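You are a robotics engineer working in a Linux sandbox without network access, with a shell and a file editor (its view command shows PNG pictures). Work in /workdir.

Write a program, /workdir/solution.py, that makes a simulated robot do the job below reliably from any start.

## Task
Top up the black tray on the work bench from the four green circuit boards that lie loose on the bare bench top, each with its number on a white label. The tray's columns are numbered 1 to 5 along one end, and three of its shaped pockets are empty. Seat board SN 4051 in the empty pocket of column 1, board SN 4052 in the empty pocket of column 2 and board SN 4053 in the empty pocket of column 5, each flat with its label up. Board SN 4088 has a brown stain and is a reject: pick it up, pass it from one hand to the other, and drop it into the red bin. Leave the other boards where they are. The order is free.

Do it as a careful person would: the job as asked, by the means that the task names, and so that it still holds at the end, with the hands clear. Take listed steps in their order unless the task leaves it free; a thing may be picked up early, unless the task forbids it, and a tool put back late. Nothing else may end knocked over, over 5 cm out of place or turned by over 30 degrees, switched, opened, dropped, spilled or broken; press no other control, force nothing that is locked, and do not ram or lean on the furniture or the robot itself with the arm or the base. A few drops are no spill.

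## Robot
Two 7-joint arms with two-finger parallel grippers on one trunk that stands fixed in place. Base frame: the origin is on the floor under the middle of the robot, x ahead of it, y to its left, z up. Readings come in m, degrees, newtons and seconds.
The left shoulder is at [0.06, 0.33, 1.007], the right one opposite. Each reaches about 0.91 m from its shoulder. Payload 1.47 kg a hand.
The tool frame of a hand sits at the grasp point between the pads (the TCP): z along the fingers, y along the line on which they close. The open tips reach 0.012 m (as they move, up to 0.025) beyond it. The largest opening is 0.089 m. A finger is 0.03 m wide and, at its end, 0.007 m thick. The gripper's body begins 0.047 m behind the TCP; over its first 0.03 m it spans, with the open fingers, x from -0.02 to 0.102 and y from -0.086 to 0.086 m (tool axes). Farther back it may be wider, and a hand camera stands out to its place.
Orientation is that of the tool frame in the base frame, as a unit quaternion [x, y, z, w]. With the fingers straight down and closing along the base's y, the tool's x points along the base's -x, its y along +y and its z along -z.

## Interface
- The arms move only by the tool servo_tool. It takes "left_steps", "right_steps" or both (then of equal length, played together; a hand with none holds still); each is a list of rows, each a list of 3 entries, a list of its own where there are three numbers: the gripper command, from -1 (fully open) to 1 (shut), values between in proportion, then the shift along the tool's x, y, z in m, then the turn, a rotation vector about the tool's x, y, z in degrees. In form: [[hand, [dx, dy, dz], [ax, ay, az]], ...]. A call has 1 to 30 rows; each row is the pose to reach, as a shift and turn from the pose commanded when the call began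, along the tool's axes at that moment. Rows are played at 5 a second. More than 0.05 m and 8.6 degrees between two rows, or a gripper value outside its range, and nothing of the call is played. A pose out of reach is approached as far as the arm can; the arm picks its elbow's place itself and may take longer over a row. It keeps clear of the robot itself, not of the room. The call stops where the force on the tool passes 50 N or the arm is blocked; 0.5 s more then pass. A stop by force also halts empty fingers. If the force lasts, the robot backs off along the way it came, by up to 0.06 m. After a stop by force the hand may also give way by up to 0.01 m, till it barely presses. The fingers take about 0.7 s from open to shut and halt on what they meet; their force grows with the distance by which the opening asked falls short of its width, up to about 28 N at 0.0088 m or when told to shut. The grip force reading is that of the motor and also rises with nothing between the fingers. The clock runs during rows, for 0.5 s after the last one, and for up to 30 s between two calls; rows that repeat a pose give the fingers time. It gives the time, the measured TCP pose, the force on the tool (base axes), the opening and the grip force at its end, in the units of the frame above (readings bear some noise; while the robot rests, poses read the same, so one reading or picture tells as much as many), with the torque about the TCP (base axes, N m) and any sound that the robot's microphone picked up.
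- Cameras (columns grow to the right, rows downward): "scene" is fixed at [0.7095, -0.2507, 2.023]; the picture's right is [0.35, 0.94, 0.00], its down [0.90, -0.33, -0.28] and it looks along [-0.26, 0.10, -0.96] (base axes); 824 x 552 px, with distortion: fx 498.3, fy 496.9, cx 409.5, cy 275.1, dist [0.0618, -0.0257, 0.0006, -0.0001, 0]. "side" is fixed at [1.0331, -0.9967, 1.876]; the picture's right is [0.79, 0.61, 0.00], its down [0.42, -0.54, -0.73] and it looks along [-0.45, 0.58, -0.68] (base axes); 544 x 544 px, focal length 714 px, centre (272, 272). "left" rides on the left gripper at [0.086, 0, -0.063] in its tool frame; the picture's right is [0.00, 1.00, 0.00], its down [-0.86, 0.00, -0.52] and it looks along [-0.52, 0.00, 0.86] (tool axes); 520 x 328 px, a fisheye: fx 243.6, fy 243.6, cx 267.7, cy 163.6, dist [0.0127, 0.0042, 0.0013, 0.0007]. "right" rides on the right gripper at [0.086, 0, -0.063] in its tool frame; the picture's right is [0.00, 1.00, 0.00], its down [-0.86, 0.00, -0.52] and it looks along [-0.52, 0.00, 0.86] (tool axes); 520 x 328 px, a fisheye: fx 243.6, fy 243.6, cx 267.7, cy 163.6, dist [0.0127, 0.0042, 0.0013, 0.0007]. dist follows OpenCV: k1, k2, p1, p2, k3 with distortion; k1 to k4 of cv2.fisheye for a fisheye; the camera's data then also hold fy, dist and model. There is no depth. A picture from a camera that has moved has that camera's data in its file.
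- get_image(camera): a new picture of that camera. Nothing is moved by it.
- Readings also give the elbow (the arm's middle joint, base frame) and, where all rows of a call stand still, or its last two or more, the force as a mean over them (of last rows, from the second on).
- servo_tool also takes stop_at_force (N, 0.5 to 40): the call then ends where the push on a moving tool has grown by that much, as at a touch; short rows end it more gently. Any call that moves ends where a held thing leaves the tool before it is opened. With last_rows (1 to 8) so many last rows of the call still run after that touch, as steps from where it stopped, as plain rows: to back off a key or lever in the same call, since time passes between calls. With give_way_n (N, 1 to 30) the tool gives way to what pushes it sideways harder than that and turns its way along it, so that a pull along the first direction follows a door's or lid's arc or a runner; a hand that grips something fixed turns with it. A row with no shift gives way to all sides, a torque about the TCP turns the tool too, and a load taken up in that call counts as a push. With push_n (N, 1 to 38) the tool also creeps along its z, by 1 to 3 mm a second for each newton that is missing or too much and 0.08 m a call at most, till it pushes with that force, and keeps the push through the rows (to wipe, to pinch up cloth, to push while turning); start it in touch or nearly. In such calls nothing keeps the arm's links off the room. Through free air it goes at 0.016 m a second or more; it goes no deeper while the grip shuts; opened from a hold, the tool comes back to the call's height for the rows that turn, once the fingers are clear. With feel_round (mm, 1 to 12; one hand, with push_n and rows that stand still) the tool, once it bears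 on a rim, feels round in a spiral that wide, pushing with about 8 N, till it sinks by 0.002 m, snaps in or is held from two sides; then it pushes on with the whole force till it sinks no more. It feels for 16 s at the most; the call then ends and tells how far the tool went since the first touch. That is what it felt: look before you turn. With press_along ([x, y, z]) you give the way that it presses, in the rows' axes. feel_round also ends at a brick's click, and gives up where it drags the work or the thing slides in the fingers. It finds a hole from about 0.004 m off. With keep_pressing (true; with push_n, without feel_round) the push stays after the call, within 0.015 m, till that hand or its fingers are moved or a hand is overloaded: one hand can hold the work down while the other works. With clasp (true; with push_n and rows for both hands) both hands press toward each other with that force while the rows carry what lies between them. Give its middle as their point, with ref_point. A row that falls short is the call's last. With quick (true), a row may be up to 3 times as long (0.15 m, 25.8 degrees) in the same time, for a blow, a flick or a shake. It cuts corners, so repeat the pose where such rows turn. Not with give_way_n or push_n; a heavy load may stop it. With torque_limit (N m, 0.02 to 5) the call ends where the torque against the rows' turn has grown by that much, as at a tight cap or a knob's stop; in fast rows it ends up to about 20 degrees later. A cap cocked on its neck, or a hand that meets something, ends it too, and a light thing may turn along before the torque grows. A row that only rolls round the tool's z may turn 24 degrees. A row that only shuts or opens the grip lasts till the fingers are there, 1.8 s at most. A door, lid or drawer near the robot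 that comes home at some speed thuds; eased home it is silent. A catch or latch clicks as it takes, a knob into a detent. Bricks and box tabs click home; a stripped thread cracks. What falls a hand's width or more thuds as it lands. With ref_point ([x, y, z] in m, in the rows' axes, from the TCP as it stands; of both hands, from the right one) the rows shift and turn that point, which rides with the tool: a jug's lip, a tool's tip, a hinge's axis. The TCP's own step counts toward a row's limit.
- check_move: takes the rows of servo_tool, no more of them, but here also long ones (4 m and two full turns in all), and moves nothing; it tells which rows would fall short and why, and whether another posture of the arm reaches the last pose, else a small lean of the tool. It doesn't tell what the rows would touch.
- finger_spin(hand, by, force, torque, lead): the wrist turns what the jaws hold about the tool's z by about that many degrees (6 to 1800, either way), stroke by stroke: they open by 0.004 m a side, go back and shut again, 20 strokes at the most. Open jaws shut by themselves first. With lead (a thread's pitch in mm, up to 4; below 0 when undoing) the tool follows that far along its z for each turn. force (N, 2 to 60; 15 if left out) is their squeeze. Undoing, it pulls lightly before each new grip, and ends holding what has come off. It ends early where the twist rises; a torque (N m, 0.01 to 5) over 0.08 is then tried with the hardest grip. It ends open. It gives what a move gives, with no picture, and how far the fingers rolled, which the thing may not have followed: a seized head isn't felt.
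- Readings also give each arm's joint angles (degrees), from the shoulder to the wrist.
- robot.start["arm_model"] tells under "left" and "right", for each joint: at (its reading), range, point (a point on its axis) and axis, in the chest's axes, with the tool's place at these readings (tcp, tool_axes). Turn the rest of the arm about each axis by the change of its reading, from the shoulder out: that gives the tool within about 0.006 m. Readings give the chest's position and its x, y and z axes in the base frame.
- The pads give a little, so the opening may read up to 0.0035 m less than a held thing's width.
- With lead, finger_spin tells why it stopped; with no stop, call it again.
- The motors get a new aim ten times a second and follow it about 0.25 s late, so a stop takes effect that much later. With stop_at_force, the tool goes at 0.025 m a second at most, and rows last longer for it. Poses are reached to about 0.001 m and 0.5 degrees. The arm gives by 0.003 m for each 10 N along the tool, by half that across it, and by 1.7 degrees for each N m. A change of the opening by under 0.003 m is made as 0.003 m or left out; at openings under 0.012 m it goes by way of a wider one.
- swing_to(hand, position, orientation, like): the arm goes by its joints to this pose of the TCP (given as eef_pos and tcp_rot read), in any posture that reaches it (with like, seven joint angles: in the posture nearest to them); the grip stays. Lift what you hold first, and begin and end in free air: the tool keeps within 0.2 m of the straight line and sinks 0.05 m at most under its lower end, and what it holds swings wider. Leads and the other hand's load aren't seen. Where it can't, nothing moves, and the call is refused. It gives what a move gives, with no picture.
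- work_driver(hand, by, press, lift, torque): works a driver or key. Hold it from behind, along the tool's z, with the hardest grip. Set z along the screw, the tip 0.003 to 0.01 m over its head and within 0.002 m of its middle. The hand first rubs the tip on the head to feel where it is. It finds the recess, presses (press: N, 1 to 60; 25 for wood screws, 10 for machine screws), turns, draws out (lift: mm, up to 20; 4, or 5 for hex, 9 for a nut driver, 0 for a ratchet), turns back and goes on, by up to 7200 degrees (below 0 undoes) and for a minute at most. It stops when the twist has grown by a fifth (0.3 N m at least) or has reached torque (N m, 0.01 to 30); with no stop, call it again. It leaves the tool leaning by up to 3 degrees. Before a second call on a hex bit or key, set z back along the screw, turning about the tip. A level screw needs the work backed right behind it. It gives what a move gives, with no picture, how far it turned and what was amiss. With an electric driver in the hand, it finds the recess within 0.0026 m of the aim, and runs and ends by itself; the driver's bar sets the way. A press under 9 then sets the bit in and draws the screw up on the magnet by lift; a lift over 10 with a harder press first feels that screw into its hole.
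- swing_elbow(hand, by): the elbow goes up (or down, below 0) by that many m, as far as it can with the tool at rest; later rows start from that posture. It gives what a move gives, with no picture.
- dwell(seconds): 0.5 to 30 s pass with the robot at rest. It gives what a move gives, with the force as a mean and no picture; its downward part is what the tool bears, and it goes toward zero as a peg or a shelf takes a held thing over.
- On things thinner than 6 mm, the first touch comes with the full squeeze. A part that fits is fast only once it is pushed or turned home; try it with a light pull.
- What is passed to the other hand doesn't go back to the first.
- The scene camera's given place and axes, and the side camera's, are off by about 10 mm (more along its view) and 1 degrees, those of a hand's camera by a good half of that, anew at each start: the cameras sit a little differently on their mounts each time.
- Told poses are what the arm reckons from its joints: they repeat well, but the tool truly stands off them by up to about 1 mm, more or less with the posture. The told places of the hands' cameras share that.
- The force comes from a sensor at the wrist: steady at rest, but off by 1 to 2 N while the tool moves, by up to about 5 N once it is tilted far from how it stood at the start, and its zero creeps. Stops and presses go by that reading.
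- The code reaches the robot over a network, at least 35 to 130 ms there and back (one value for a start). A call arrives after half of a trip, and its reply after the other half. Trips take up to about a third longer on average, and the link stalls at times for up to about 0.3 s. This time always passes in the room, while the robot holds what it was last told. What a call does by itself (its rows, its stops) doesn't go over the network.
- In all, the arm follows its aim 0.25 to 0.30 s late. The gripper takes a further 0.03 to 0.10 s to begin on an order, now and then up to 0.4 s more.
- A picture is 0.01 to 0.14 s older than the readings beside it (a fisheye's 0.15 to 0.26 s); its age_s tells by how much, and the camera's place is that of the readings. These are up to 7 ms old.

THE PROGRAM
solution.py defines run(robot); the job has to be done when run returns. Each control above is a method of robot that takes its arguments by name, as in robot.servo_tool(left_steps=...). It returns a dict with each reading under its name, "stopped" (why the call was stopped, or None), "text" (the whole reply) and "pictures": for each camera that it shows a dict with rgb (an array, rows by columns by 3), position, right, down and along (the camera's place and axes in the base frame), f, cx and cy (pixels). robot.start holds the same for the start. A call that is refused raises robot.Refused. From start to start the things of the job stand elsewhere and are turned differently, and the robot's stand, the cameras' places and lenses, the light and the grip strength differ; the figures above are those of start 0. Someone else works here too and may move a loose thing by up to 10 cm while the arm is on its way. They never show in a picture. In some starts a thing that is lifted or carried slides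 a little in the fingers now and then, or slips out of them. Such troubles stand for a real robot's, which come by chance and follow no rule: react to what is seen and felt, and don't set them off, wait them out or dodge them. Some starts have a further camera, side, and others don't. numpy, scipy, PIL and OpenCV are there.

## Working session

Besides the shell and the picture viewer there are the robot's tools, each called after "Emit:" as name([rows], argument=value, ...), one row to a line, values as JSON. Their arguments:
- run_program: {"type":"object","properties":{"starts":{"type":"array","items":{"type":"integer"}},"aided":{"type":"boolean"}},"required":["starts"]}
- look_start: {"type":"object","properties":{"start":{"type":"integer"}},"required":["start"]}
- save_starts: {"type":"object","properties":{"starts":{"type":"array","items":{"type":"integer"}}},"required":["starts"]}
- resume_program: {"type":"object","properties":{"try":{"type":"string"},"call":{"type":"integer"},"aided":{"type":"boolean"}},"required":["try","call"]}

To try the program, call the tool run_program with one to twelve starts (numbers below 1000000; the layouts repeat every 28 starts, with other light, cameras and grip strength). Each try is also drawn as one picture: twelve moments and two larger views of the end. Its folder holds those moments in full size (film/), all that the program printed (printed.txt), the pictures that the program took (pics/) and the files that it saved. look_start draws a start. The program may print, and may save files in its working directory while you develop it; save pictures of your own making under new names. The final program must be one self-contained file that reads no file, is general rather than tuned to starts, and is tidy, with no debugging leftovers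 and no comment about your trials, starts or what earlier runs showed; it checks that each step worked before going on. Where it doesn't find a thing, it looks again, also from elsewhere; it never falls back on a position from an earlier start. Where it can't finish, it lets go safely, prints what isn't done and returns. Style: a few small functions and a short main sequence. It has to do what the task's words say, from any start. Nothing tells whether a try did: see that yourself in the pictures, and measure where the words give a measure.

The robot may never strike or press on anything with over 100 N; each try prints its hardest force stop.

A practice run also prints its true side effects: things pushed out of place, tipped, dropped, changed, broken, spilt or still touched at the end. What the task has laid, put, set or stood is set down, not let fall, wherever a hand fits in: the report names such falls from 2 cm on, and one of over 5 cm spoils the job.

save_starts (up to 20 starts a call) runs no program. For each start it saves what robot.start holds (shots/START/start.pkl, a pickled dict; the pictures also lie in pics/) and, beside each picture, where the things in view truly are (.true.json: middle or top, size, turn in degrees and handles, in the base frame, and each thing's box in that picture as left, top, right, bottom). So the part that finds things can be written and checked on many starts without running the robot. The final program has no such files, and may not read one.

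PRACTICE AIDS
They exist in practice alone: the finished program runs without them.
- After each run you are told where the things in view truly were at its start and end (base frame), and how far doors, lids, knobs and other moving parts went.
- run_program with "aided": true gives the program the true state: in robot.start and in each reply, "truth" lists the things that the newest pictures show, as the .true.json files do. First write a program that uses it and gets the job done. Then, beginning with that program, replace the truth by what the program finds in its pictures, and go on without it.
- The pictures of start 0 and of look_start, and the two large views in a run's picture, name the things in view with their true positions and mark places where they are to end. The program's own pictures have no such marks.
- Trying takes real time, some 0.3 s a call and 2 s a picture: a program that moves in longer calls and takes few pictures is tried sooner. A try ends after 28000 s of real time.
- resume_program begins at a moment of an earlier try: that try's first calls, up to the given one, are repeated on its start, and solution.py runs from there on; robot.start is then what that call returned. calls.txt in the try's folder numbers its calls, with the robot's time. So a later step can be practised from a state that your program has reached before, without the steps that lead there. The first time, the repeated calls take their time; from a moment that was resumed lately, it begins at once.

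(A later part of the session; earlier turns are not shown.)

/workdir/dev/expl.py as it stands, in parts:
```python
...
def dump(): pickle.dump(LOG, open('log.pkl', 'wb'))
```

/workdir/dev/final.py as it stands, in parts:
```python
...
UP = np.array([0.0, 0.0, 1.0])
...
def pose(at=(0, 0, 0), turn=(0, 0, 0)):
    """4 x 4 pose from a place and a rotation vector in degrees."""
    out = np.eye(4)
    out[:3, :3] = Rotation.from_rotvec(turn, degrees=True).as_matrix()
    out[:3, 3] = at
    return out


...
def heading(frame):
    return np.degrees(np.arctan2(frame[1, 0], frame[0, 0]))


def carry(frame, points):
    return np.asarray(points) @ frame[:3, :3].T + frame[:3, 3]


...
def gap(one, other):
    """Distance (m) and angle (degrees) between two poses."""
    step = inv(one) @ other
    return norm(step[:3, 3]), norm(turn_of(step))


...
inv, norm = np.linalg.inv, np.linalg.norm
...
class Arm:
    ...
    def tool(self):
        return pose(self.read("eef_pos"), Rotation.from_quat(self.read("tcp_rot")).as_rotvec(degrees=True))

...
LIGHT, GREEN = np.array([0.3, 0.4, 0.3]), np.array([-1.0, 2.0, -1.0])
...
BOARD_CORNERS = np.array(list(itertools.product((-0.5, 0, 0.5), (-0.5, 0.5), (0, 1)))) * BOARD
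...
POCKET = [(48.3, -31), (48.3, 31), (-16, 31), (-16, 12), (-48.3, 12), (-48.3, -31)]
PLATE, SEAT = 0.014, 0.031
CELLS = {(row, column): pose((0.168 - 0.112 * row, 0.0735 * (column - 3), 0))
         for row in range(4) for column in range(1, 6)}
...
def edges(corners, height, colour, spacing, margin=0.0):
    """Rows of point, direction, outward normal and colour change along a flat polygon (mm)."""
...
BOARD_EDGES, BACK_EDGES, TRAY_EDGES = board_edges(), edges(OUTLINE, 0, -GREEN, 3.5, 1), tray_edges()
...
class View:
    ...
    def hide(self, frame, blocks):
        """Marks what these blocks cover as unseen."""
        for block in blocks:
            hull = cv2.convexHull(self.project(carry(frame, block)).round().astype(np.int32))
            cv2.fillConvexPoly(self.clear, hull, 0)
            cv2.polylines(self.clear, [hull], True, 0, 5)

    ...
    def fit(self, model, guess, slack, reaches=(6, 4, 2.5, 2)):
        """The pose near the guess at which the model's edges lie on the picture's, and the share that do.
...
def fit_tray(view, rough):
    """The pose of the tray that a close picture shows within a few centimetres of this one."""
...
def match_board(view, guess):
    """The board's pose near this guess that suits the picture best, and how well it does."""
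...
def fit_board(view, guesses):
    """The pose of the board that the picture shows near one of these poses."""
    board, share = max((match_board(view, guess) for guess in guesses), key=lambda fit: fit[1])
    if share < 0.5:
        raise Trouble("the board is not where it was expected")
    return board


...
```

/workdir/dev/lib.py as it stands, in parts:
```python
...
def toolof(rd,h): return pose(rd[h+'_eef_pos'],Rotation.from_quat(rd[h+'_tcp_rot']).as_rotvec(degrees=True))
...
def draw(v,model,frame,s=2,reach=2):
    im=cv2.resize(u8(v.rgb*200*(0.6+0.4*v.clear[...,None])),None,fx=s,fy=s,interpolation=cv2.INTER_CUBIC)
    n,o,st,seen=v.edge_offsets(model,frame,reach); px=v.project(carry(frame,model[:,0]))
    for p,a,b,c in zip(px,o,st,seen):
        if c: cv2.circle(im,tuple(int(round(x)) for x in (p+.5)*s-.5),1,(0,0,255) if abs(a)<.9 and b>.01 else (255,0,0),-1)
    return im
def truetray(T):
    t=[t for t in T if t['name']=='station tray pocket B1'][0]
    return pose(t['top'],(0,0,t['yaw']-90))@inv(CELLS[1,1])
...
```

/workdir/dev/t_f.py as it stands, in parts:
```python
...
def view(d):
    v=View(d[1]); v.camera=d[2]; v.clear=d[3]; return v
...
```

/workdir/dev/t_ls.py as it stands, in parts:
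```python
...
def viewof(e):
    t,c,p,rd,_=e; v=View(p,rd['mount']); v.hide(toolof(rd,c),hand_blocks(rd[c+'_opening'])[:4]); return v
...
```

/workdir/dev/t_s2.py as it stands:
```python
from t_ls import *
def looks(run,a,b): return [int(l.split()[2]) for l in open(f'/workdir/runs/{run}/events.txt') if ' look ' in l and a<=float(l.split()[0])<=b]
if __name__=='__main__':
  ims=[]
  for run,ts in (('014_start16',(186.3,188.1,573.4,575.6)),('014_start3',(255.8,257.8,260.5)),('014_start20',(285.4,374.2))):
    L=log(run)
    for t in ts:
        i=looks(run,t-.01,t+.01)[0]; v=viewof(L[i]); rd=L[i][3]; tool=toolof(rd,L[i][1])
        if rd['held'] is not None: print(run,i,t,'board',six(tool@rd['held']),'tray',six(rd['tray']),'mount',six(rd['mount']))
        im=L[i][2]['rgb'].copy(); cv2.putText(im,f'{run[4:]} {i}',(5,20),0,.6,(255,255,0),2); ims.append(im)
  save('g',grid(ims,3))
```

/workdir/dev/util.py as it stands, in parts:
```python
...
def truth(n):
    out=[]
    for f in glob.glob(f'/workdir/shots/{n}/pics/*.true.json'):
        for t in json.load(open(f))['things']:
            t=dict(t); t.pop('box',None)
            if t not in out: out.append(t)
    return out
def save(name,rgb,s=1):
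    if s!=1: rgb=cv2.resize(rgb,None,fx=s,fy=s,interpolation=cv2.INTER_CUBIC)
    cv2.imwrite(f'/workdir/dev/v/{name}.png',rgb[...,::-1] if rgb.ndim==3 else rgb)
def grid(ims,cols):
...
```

View /workdir/dev/v/g.png

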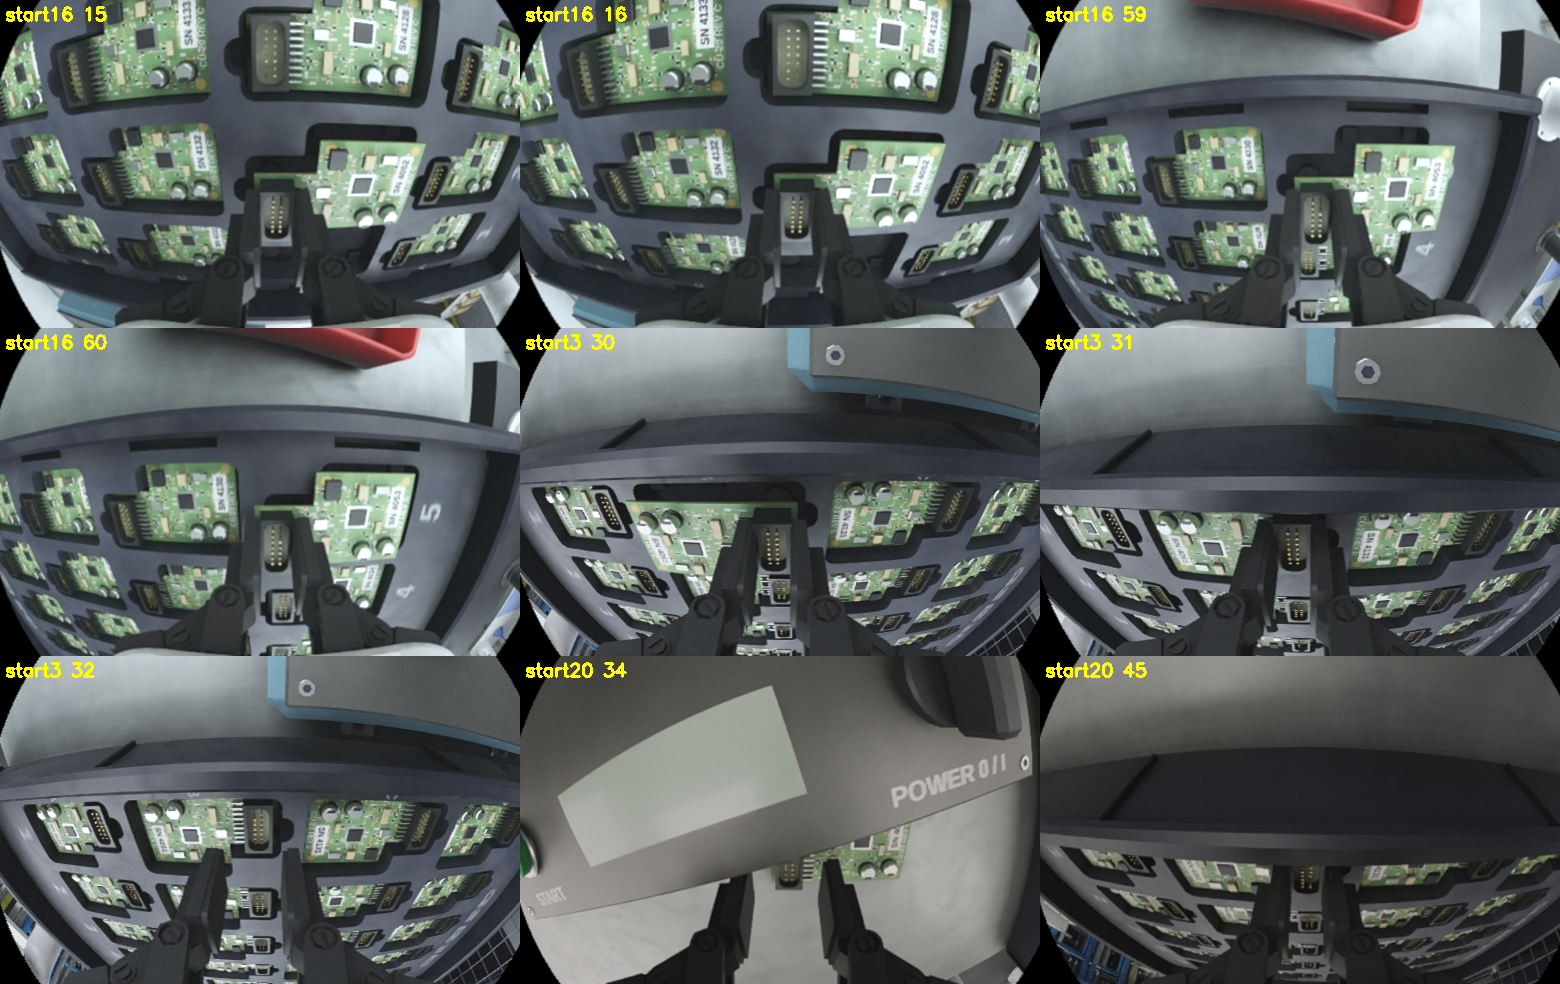

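```bash
cd /workdir/dev; cat > t_s3.py <<'E'
from t_s2 import *
ims=[]
L=log('014_start16'); true=pose((.666,-.138,.911),(0,0,180))
for i in (15,16,59,61):
    v=viewof(L[i]); rd=L[i][3]; tool=toolof(rd,L[i][1]); B=fit_board(v,[tool@rd['held']]); v.hide(B,[BOARD_CORNERS])
    print(i,'board',six(B))
    for x in range(-2,3):
        T,s=v.fit(TRAY_EDGES,true@pose((.0045*x,0,0)),[8,8,15,1,1,2],(10,6,4,2.5,2)); print('   ',six(T),round(s,2),six(inv(T@CELLS[(1,2) if i<50 else (0,5)])@B))
    T=fit_tray(v,rd['tray'])
    if i in(16,59): ims.append(draw(v,TRAY_EDGES,T,3)[:800])
save('g',grid(ims,1))
E
python t_s3.py
```

```text
15 board [609.1 -64.5 936.   -1.    0.4 179.6]
    [ 664.9 -138.8  911.3   -0.1    1.1  180. ] 0.68 [-0.2 -0.5 25.6 -0.4  0.5 -0.4]
    [ 664.9 -138.8  911.3   -0.2    1.   180. ] 0.68 [-0.3 -0.5 25.7 -0.4  0.5 -0.4]
    [ 664.9 -138.8  911.2   -0.2    1.   180. ] 0.69 [-0.3 -0.5 25.7 -0.4  0.5 -0.4]
    [ 664.8 -138.8  911.2   -0.2    1.   180. ] 0.69 [-0.3 -0.4 25.7 -0.4  0.5 -0.4]
    [ 664.8 -138.8  911.2   -0.2    1.   180. ] 0.69 [-0.3 -0.4 25.7 -0.4  0.5 -0.4]
16 board [ 609.4  -64.2  927.9   -0.5   -1.1 -179.5]
    [ 670.1 -137.9  910.1   -0.    -0.3 -179.9] 0.6 [ 4.5 -0.2 18.1  0.5 -0.3  0.4]
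    [ 665.1 -138.4  911.6    0.2   -1.1 -180. ] 0.69 [-0.4 -0.5 17.4  0.  -0.5  0.5]
    [ 665.1 -138.4  911.6    0.2   -1.1 -180. ] 0.69 [-0.4 -0.5 17.4 -0.  -0.5  0.5]
    [ 665.1 -138.4  911.6    0.2   -1.1 -180. ] 0.69 [-0.4 -0.5 17.4  0.  -0.5  0.5]
    [ 665.1 -138.4  911.6    0.2   -1.1 -180. ] 0.69 [-0.4 -0.5 17.4  0.  -0.5  0.5]
59 board [ 494.7 -285.1  955.1   -0.1    1.1  179.6]
    [ 673.5 -138.3  908.1   -0.4   -0.8 -179.8] 0.66 [11.5 -0.5 44.8  0.2  0.3 -0.6]
    [ 673.4 -138.3  908.1   -0.5   -0.8 -179.8] 0.67 [11.5 -0.5 44.8  0.2  0.3 -0.6]
    [ 665.4 -140.1  909.4   -0.1    1.7  179.8] 0.65 [ 2.2 -0.7 43.2 -0.4 -0.  -0.2]
    [ 665.4 -140.1  909.4   -0.1    1.7  179.8] 0.64 [ 2.2 -0.7 43.1 -0.4 -0.  -0.2]
    [ 665.4 -140.1  909.4   -0.1    1.7  179.8] 0.64 [ 2.2 -0.7 43.1 -0.4  0.  -0.2]
61 board [ 496.3 -284.8  936.3   -0.6    1.2  179.8]
    [ 671.7 -138.2  908.1   -0.3   -0.9 -179.8] 0.66 [ 8.  -0.7 26.2  0.2  0.6 -0.4]
    [ 672.6 -137.5  907.8   -0.7   -0.6 -179.6] 0.6 [ 9.5 -0.7 26.3  0.4  0.8 -0.6]
    [ 665.1 -140.3  909.4   -0.4    2.   179.7] 0.65 [ 0.1 -1.2 24.4 -0.5  0.1  0. ]
    [ 665.1 -140.3  909.4   -0.4    2.   179.7] 0.65 [ 0.1 -1.2 24.4 -0.5  0.2  0. ]
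    [ 665.  -140.3  909.4   -0.3    2.   179.8] 0.64 [ 0.  -1.2 24.3 -0.5  0.2  0. ]
```

View /workdir/dev/v/g.png

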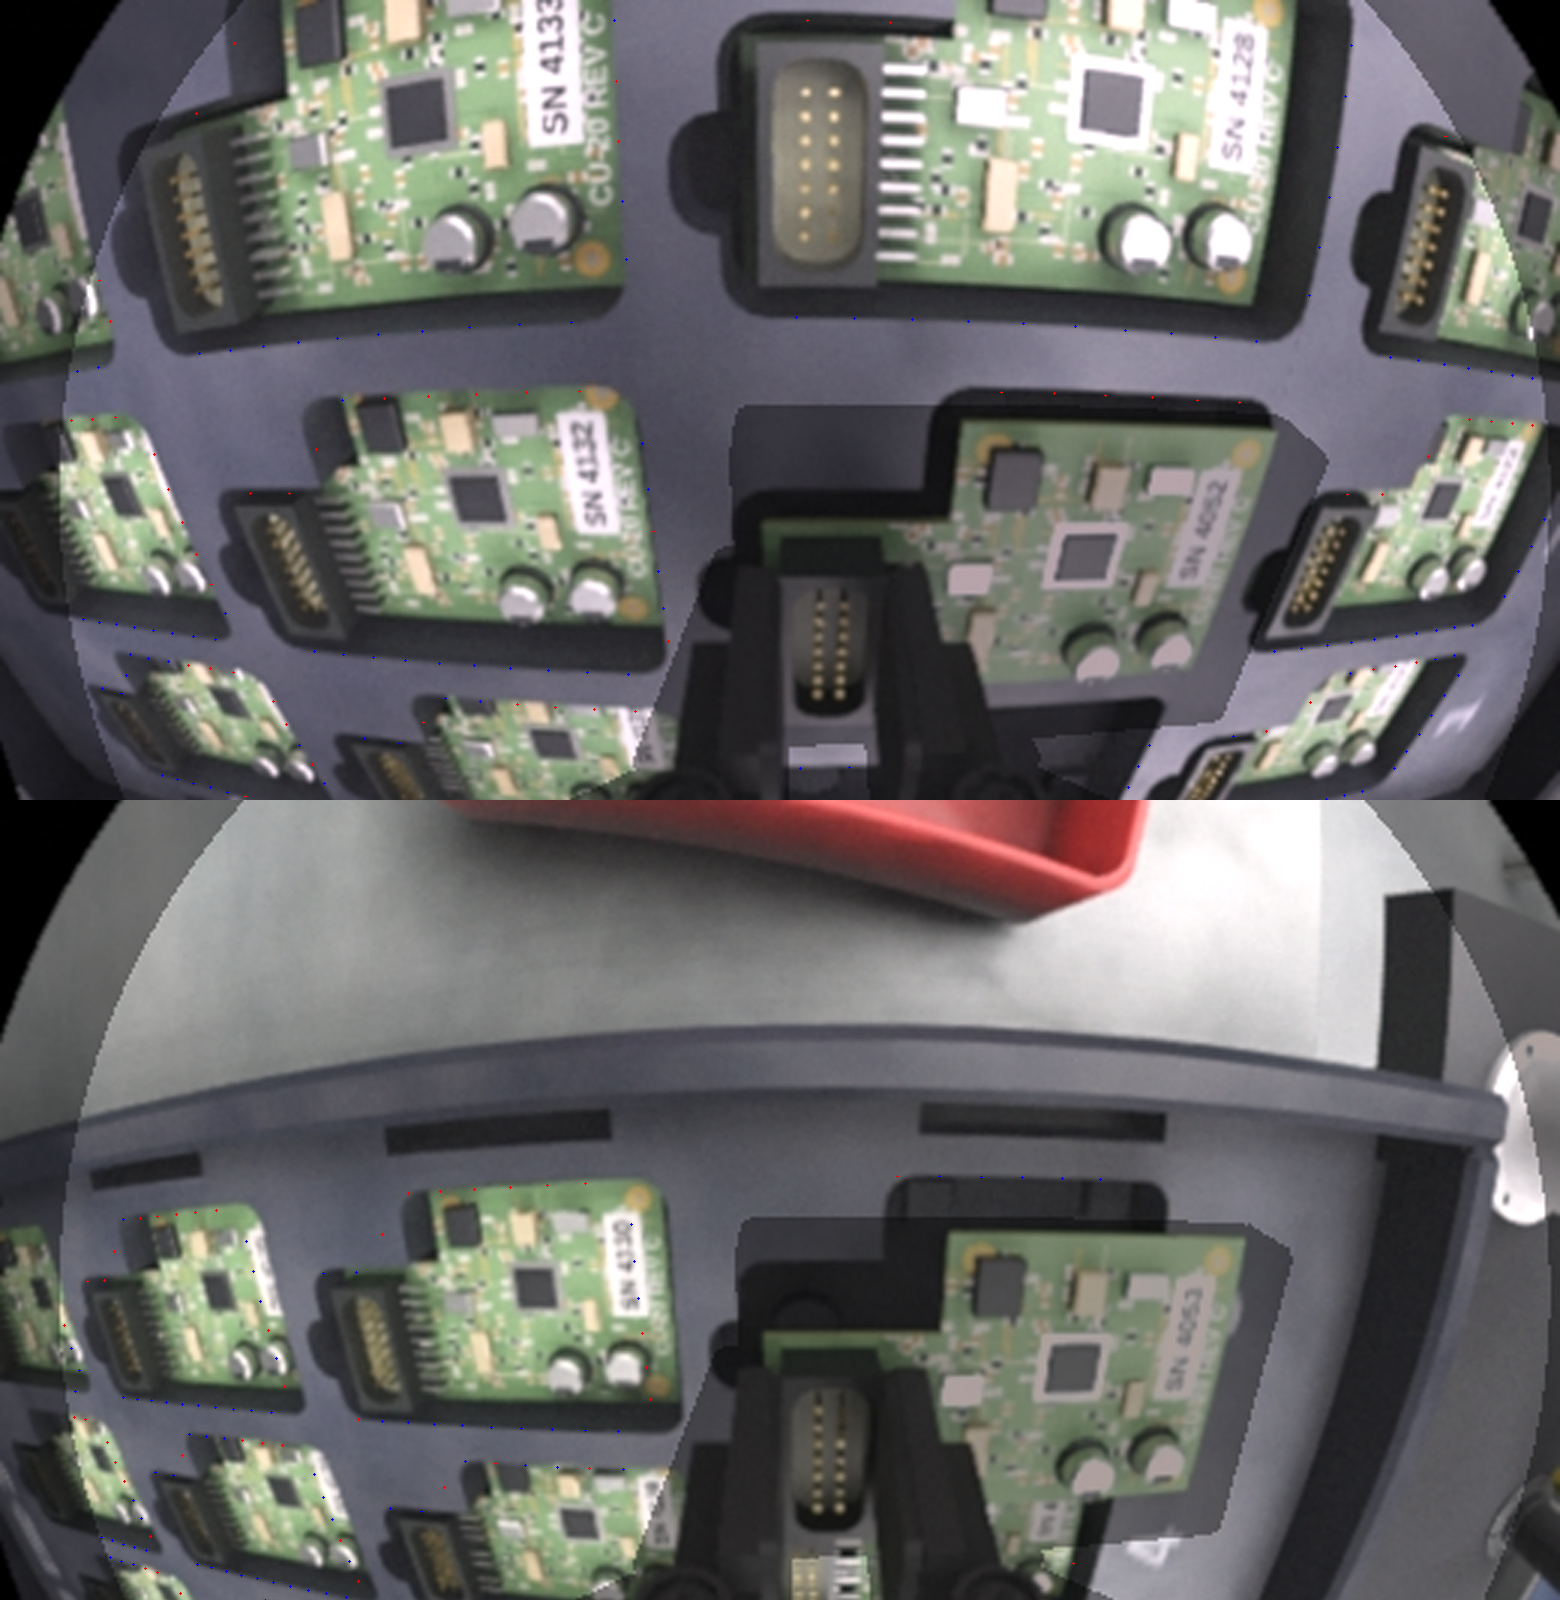

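```bash
cd /workdir/dev; cat > t_hold.py <<'E'
from t_s2 import *
import glob
def cases(runs):
  for run in runs:
    L=log(run); base=None
    for i,e in enumerate(L):
        if e[0]!='check_hold': continue
        rd=e[3]; who=rd['who']; tool=toolof(rd,e[1])
        if who[1]=='pick':
            B=pose(-.028*UP)@tool@rd['held']; base=None
            if B[2,3]<.887:
                flat=pose((*B[:2,3],.88),heading(B)*UP); base=inv(pose(-.028*UP)@tool)@flat
        if base is not None and who[1] in('pick','align'): yield run,i,e,tool,base
RUNS=['013_start1','014_start3','014_start5','014_start9','014_start16','014_start20','014_start0']
if __name__=='__main__':
  for run,i,e,tool,base in cases(RUNS):
    v=viewof(e); g=inv(base); B,s=match_board(v,tool@base)
    print(run,i,e[1][0],e[3]['who'][1],round(heading(g)),round(np.degrees(np.arcsin(g[2,0]))),six(inv(tool@base)@B),round(s,2))
E
python t_hold.py
```

```text
013_start1 16 l pick 90 0 [-1.5  0.8  2.   0.3 -0.2  0.1] 0.69
013_start1 17 l align 90 0 [-1.2  0.8  2.7 -0.1 -1.2  0.3] 0.65
013_start1 18 l align 90 0 [-1.9  0.7  2.5 -0.1 -0.7  0.1] 0.66
013_start1 24 r pick 180 17 [ 0.3 -0.2 -0.3  0.7 -2.2  0.2] 0.76
013_start1 25 r align 180 17 [-0.2 -0.3 -0.1  0.3 -2.2  0.3] 0.78
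013_start1 26 r align 180 17 [-0.4 -0.3  0.5  0.3 -1.8  0.3] 0.79
013_start1 35 l pick 0 -10 [-0.6 -0.6 -0.   1.5  0.4  1.1] 0.66
013_start1 36 l align 0 -10 [-0.6 -0.3  1.   0.2 -0.   0.9] 0.64
013_start1 37 l align 0 -10 [-0.2 -0.2  0.7 -0.2 -0.6  0.7] 0.66
013_start1 43 l pick 0 0 [-0.1 -0.3  0.5  1.3  0.3  0.1] 0.71
013_start1 53 r pick 89 0 [-1.9 -0.2  5.4 -0.2 -0.9  0.3] 0.67
014_start3 10 l pick 0 -10 [ 0.2 -1.1 -0.1  1.1 -0.4  0.4] 0.67
014_start3 11 l align 0 -10 [-0.9 -1.6 -2.4  1.9  3.6  0. ] 0.7
014_start3 12 l align 0 -10 [-0.9 -1.8 -2.1  1.6  3.8  0.2] 0.75
014_start3 13 l align 0 -10 [-1.  -1.5 -2.   1.2  4.   0.1] 0.74
014_start3 19 r pick 90 1 [-0.7 -0.1 -0.3  0.3 -1.1  0.7] 0.65
014_start3 20 r align 90 1 [-2.   0.2 -1.9 -2.  -1.8  0.8] 0.64
014_start3 21 r align 90 1 [-2.   0.4 -2.2 -2.3 -1.7  0.7] 0.61
014_start3 22 r align 90 1 [-1.9  0.3 -2.  -1.7 -1.7  0.9] 0.67
014_start3 28 l pick -90 0 [-2.4 -0.4  0.7  0.4 -0.4 -0.3] 0.78
014_start3 29 l align -90 0 [-2.7 -2.3 -0.6 -1.7  0.  -0.2] 0.76
014_start3 30 l align -90 0 [-2.7 -2.7  0.  -2.7 -0.1 -0.5] 0.78
014_start3 40 l pick 0 1 [-0.1 -0.6  0.5  0.3 -0.8  0.7] 0.67
014_start5 7 r pick -90 0 [-2.5 -0.8  1.9  0.8  0.6  0.8] 0.79
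014_start5 8 r align -90 0 [-0.9 -1.6  1.7  1.4  0.6  1.2] 0.72
014_start5 9 r align -90 0 [-1.9 -2.4  2.5  0.9  0.3  0.8] 0.76
014_start5 11 r align -90 0 [-1.2 -2.1  2.   0.9  0.7  1.2] 0.77
014_start5 20 l pick 0 -10 [ 0.8  0.7 -0.4  0.9  0.4  0.1] 0.66
014_start5 21 l align 0 -10 [0.  0.7 0.2 0.3 1.5 0.2] 0.64
014_start5 22 l align 0 -10 [-0.   1.  -0.1  0.5  0.8  0.1] 0.67
014_start5 28 l pick 0 0 [ 0.6 -0.  -0.6 -0.5 -0.1  0.2] 0.66
014_start5 36 l pick 1 0 [ 0.2 -1.1 -1.4 -0.5  0.3  0.9] 0.69
014_start5 37 l align 1 0 [-0.1  0.3 -0.7  1.2  0.3  1.4] 0.72
014_start5 38 l align 1 0 [-0.5  0.4 -0.4  0.2  0.8  1.1] 0.72
014_start5 39 l align 1 0 [-0.1  0.1 -0.5  0.1  0.7  1. ] 0.71
014_start5 40 l align 1 0 [-0.2  0.2 -0.4  0.3  0.5  1.1] 0.7
014_start5 41 l align 1 0 [-0.   0.6 -0.6  0.4  0.4  1.1] 0.69
014_start5 42 l align 1 0 [-0.1  0.7 -0.7  0.5  0.6  1.2] 0.68
014_start9 7 r pick 0 0 [ 0.6 -0.1  0.2  1.  -0.   0.4] 0.71
014_start9 8 r align 0 0 [-2.9 -1.4 -7.   1.9 11.7  0.4] 0.79
014_start9 9 r align 0 0 [-2.5 -1.5 -7.   1.5 11.3  0.4] 0.76
014_start9 15 r pick -91 30 [-1.1 -0.8  0.6  0.5 -2.3 -0.2] 0.77
014_start9 16 r align -91 30 [-3.1 -1.8  1.8  1.  -2.9 -0.3] 0.75
014_start9 17 r align -91 30 [-2.8 -1.7  2.8  0.7 -2.4 -0.3] 0.8
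014_start9 23 l pick 0 -10 [ 0.4 -0.6  0.9  0.4 -0.3  0.2] 0.64
014_start9 24 l align 0 -10 [0.3 0.7 1.5 1.  0.4 0.3] 0.71
014_start9 25 l align 0 -10 [0.3 0.6 1.6 0.9 0.3 0.3] 0.65
014_start9 31 l pick 0 -10 [-0.2  0.6  0.7  1.1  0.3 -0.1] 0.69
014_start16 7 r pick 90 1 [-2.3 -0.   1.3  0.1 -0.9 -0.1] 0.7
014_start16 13 r pick 90 1 [-2.6 -0.1  1.9  0.1 -1.1  0. ] 0.68
014_start16 14 r align 90 1 [-2.4 -0.5  2.5  0.3 -0.2  0.1] 0.65
014_start16 15 r align 90 1 [-2.8  0.2  3.3  0.2  0.2 -0.2] 0.65
014_start16 17 r align 90 1 [-2.2 -0.5  1.6  0.7 -1.5  0.5] 0.63
014_start16 18 r align 90 1 [-2.7 -0.   2.6  0.2 -0.2  0. ] 0.65
014_start16 19 r align 90 1 [-3.2  0.1  3.5  0.4  0.   0.3] 0.65
014_start16 20 r align 90 1 [-2.8 -0.2  2.7  0.4 -0.4  0. ] 0.58
014_start16 27 r pick 90 0 [-3.3 -0.5  1.4 -0.2 -0.5  0.1] 0.69
014_start16 33 r pick 90 -9 [-2.7  0.8  2.3 -0.2 -0.8  0.6] 0.65
014_start16 34 r align 90 -9 [-2.5  0.9  1.3  1.7  0.7  0.2] 0.59
014_start16 35 r align 90 -9 [-2.3  0.9  0.8  1.4  0.8  0.1] 0.63
014_start16 36 r align 90 -9 [-2.7  1.3  1.4  1.6  1.   0.1] 0.62
014_start16 50 l pick 0 1 [ 0.3 -1.6 -0.7  1.4 -0.7  0. ] 0.67
014_start16 51 l align 0 1 [-1.6 -1.3 -1.2  0.4  1.9 -0.2] 0.65
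014_start16 52 l align 0 1 [-1.4 -1.2 -0.5  1.7  2.  -0.5] 0.66
014_start16 58 r pick 90 11 [-1.9 -0.4  0.1  0.4 -1.1  0.2] 0.69
014_start16 59 r align 90 11 [-2.1  0.4  1.1  0.7 -1.6  0.3] 0.69
014_start16 60 r align 90 11 [-2.5  0.3  1.4  1.1 -1.7  0.5] 0.72
014_start16 61 r align 90 11 [-2.1  0.4  1.   0.8 -1.4  0.6] 0.7
014_start16 62 r align 90 11 [-2.3  0.   1.   1.  -2.2  0.7] 0.72
014_start16 63 r align 90 11 [-2.5  0.3  1.8  1.  -0.9  0.5] 0.72
014_start16 64 r align 90 11 [-2.3  0.5  2.   0.9 -1.   0.4] 0.7
014_start16 70 r pick 90 11 [-1.  -0.9 -0.7  0.  -1.8  0.3] 0.69
014_start16 78 l pick 0 -10 [ 0.4 -2.3 -0.5  1.1 -0.2 -0. ] 0.63
014_start16 84 l pick 0 0 [ 0.1 -1.5 -0.9  1.3 -0.1  0.4] 0.62
014_start20 9 l pick 0 21 [-0.1 -1.3  0.5  1.5 -0.6  0.1] 0.81
014_start20 10 l align 0 21 [ 0.8 -1.2  0.5  1.8 -0.7  0.1] 0.79
014_start20 11 l align 0 21 [ 0.7 -1.5  0.6  1.6 -0.6  0.2] 0.8
014_start20 17 l pick 90 41 [-2.3  0.   1.4  1.2 -0.5  0.2] 0.78
014_start20 18 l align 90 41 [-1.7 -0.8 -0.7 -1.7 -0.6  0. ] 0.76
014_start20 19 l align 90 41 [-1.8 -0.9 -0.7 -1.8 -0.9  0.1] 0.77
014_start20 20 l align 90 41 [-1.8 -0.6 -0.8 -1.8 -0.6  0.3] 0.79
014_start20 21 l align 90 41 [-1.8 -0.5 -0.5 -1.9 -0.5  0.1] 0.79
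014_start20 27 l pick 0 0 [ 0.3 -0.8  0.8  0.7 -0.1  0.5] 0.68
014_start20 41 l pick -90 -10 [-0.9 -1.  -0.2 -1.4  2.2  0.8] 0.71
014_start20 42 l align -90 -10 [-0.  -1.6  0.1 -0.9  2.9  1.5] 0.63
014_start20 43 l align -90 -10 [-0.7 -0.5 -1.1 -2.2  1.1 -0.1] 0.66
014_start20 44 l align -90 -10 [ 0.1  0.1 -1.1 -1.8  1.7  0.6] 0.68
014_start0 7 r pick 90 0 [-1.   0.1  1.1 -0.1 -0.2 -0.1] 0.63
014_start0 21 r pick -91 21 [-1.9 -0.  -0.3 -0.1 -2.1 -1. ] 0.8
014_start0 48 l pick 0 -10 [ 0.3 -0.8  0.5  0.8  0.1  0. ] 0.61
014_start0 49 l align 0 -10 [-0.4 -2.2  1.2  1.4  0.2  0.4] 0.64
014_start0 50 l align 0 -10 [-0.7 -1.9  1.2  1.   0.5  0.2] 0.65
014_start0 56 l pick 0 -10 [-0.3  0.3 -0.1  0.7  0.  -0.1] 0.59
```

```bash
cd /workdir/dev; cat > t_tr.py <<'E'
from t_s2 import *
from multiprocessing import Pool
RUNS=['013_start1','014_start3','014_start5','014_start9','014_start16','014_start20','014_start0']
def model2(view,tray,k=.6,slope=.15,ends=True):
    rim=edges(POCKET,1000*PLATE,2*LIGHT,7,4)
    rim=rim[(rim[:,0,0]>-.048)|(ends&(np.abs(rim[:,0,1]+.0095)>.011))]
    rows=np.vstack([rim+[c[:3,3],[0]*3,[0]*3,[0]*3] for c in CELLS.values()])
    toward=carry(inv(tray),view.camera[:3,3])-rows[:,0]
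    hidden=((toward*rows[:,2]).sum(1)>slope*toward[:,2])&(np.tile(rim[:,0,0],20)>-.025)
    if k: rows[hidden,3]=-GREEN*k
    else: rows=rows[~hidden]
    return rows
def one(run):
    L=log(run); n=int(run.split('start')[1]); true=truetray(truth(n%28)); out=[]
    for i,e in enumerate(L):
        rd=e[3]
        if e[0]=='scene' or rd['who'][1] not in('align','survey') or e[0]=='scene': continue
        v=viewof(e); tool=toolof(rd,e[1])
        if rd['held'] is not None: v.hide(tool@rd['held'],[BOARD_CORNERS])
        at=tool[:3,3]; at[2]=.925; row=[]
        for M in (TRAY_EDGES,model2(v,true),model2(v,true,0)):
            fits=[v.fit(M,true@pose((.009*x,0,0)),[8,8,15,1,1,2],(10,6,4,2.5,2)) for x in (0,-1,1)]
            T,s=v.fit(M,fits[0][0],[8,8,8,1,1,2],(3,2)); err=1000*(carry(T@inv(true),at)-at)
            false=[f[1] for f in fits if gap(f[0],T)[0]>.004]
            row.append([*err,s,max(false+[0])])
        out.append((run,i,rd['who'][1],np.array(row)))
    return out
R=sum(Pool(2).map(one,RUNS),[]); pickle.dump(R,open('tr.pkl','wb'))
for run,i,w,row in R[::3]: print(run[4:],i,w[0],*[f'[{r[0]:4.1f} {r[1]:4.1f} {r[2]:4.1f} {r[3]:.2f} {r[4]:.2f}]' for r in row])
for w in('align','survey'):
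    A=np.array([r[3] for r in R if r[2]==w]); print(w,'rms',np.sqrt((A[...,:3]**2).mean(0)).round(2).tolist(),'share min',A[...,3].min(0),'margin min',(A[...,3]-A[...,4]).min(0))
E
time python t_tr.py
```

```text
start1 4 s [ 2.4 -1.7  0.4 0.73 0.00] [ 2.5 -1.8  0.5 0.78 0.00] [ 2.5 -1.8  0.6 0.91 0.00]
start1 18 a [ 0.2 -1.2  0.5 0.64 0.00] [-0.6 -1.1  0.3 0.68 0.00] [ 0.2 -1.2  0.5 0.84 0.00]
start1 36 a [-1.9 -0.6  0.7 0.73 0.64] [-1.4 -0.3  0.7 0.75 0.50] [-0.7 -0.4  0.7 0.96 0.00]
start3 3 s [ 1.8  0.9  0.8 0.75 0.00] [ 1.9  0.9  0.9 0.77 0.00] [ 2.1  0.8  1.2 0.98 0.00]
start3 13 a [-0.6  0.9 -1.2 0.74 0.56] [-0.6  1.1 -1.2 0.72 0.50] [-0.6  1.1 -1.2 0.94 0.61]
start3 22 a [ 0.1 -0.3  0.6 0.64 0.62] [ 0.1 -0.0  0.3 0.70 0.00] [ 0.8  0.3  0.2 0.94 0.64]
start3 34 s [ 0.4  0.5 -0.1 0.80 0.00] [ 0.4  0.4 -0.2 0.83 0.00] [ 0.5  0.5  0.0 0.94 0.00]
start5 9 a [-0.3  2.3  1.1 0.58 0.47] [-1.6  2.4  0.4 0.63 0.41] [-0.5  2.3  1.0 0.91 0.58]
start5 22 a [ 1.1 -1.0  0.4 0.73 0.00] [ 1.1 -0.8  0.4 0.72 0.00] [ 1.1 -0.7  0.4 0.93 0.70]
start5 39 a [ 1.2 -1.8  1.1 0.62 0.58] [ 1.3 -1.4  0.2 0.67 0.00] [ 1.3 -1.5  0.5 0.87 0.56]
start5 42 a [ 1.3 -0.8  0.8 0.63 0.65] [ 1.4 -0.6  0.5 0.68 0.00] [ 1.4 -0.7  0.6 0.89 0.55]
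start9 9 a [-0.0  0.2  1.0 0.66 0.58] [ 0.0  0.7  0.7 0.70 0.52] [ 0.0  0.3  1.0 0.85 0.63]
start9 24 a [-0.7 -2.9  0.7 0.71 0.00] [-0.7 -2.7  1.0 0.75 0.00] [-0.7 -2.7  1.0 0.95 0.00]
start16 9 s [ 1.5  1.1 -0.4 0.74 0.00] [ 1.6  1.1 -0.3 0.77 0.00] [ 1.7  1.1 -0.1 0.89 0.00]
start16 17 a [-0.1 -0.7 -0.1 0.66 0.00] [-0.4 -0.7 -0.1 0.69 0.00] [ 0.2 -0.8  0.2 0.89 0.00]
start16 20 a [-0.2 -0.7 -0.4 0.67 0.60] [-0.2 -0.9 -0.3 0.75 0.00] [ 0.2 -0.8 -0.1 0.92 0.00]
start16 34 a [-0.7 -0.8 -1.1 0.69 0.63] [-0.5 -1.0 -0.9 0.66 0.00] [ 0.2 -1.1 -0.5 0.90 0.00]
start16 38 s [ 1.8  0.0 -0.3 0.84 0.00] [ 1.9  0.1 -0.3 0.81 0.00] [ 1.9  0.1 -0.2 0.94 0.00]
start16 51 a [ 1.5 -1.2  1.1 0.66 0.65] [ 1.5 -1.2  0.7 0.73 0.50] [ 1.7 -0.9  1.2 0.92 0.58]
start16 60 a [-0.9 -1.2  0.8 0.65 0.60] [-0.8 -0.7  0.0 0.70 0.00] [-0.8 -0.2 -0.3 0.93 0.66]
start16 63 a [-1.7 -1.5  2.1 0.63 0.68] [-0.5 -0.8  0.5 0.69 0.00] [ 0.2 -0.5  0.3 0.95 0.00]
start16 72 s [ 0.7  0.8 -0.2 0.82 0.00] [ 0.8  0.9 -0.2 0.88 0.00] [ 0.9  0.8 -0.1 0.91 0.00]
start20 10 a [ 0.3 -1.8  0.8 0.70 0.54] [ 0.2 -1.6  0.6 0.73 0.49] [ 0.3 -1.6  0.7 0.87 0.48]
start20 19 a [ 5.7  3.1  3.1 0.64 0.57] [ 2.1 -1.0  1.6 0.77 0.58] [ 1.7 -0.8  2.3 0.90 0.71]
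start20 36 s [ 1.4  0.9  0.5 0.74 0.00] [ 1.4  0.9  0.4 0.79 0.00] [ 1.4  1.0  0.5 0.92 0.00]
start20 44 a [ 4.8 -6.2  0.3 0.42 0.00] [-0.9 -0.8  0.1 0.65 0.00] [-0.5  0.2  0.5 0.90 0.00]
start20 53 a [-0.3  0.7  1.0 0.69 0.00] [-0.8 -0.2  0.5 0.74 0.00] [-0.0  0.1  0.5 0.97 0.00]
start0 9 s [ 0.2 -1.0  0.0 0.68 0.00] [ 0.5 -1.1  0.3 0.74 0.00] [ 0.7 -1.1  0.5 0.85 0.00]
start0 23 s [-0.1 -1.0 -0.0 0.66 0.00] [ 0.2 -1.1  0.2 0.75 0.00] [ 0.3 -1.1  0.3 0.86 0.00]
start0 30 a [-0.4 -2.2 -0.1 0.67 0.56] [ 0.2 -2.2  0.2 0.70 0.00] [ 1.0 -2.3  0.6 0.92 0.67]
start0 34 a [-0.2 -1.9 -0.4 0.64 0.57] [ 0.4 -2.1  0.0 0.68 0.00] [ 1.0 -2.0  0.4 0.92 0.00]
start0 42 a [ 0.5 -1.3  1.5 0.67 0.64] [-0.7 -0.6  0.9 0.75 0.00] [ 0.2 -0.5  0.7 0.96 0.00]
align rms [[1.82, 1.8, 1.19], [1.0, 1.28, 0.7], [0.95, 1.25, 0.87]] share min [0.4184 0.6175 0.8198] margin min [-0.0564  0.132   0.1953]
survey rms [[1.23, 1.26, 0.45], [1.27, 1.27, 0.49], [1.35, 1.27, 0.65]] share min [0.6389 0.7371 0.8539] margin min [0.6389 0.7371 0.8539]
real	0m28.159s
user	0m40.183s
sys	0m0.722s
```

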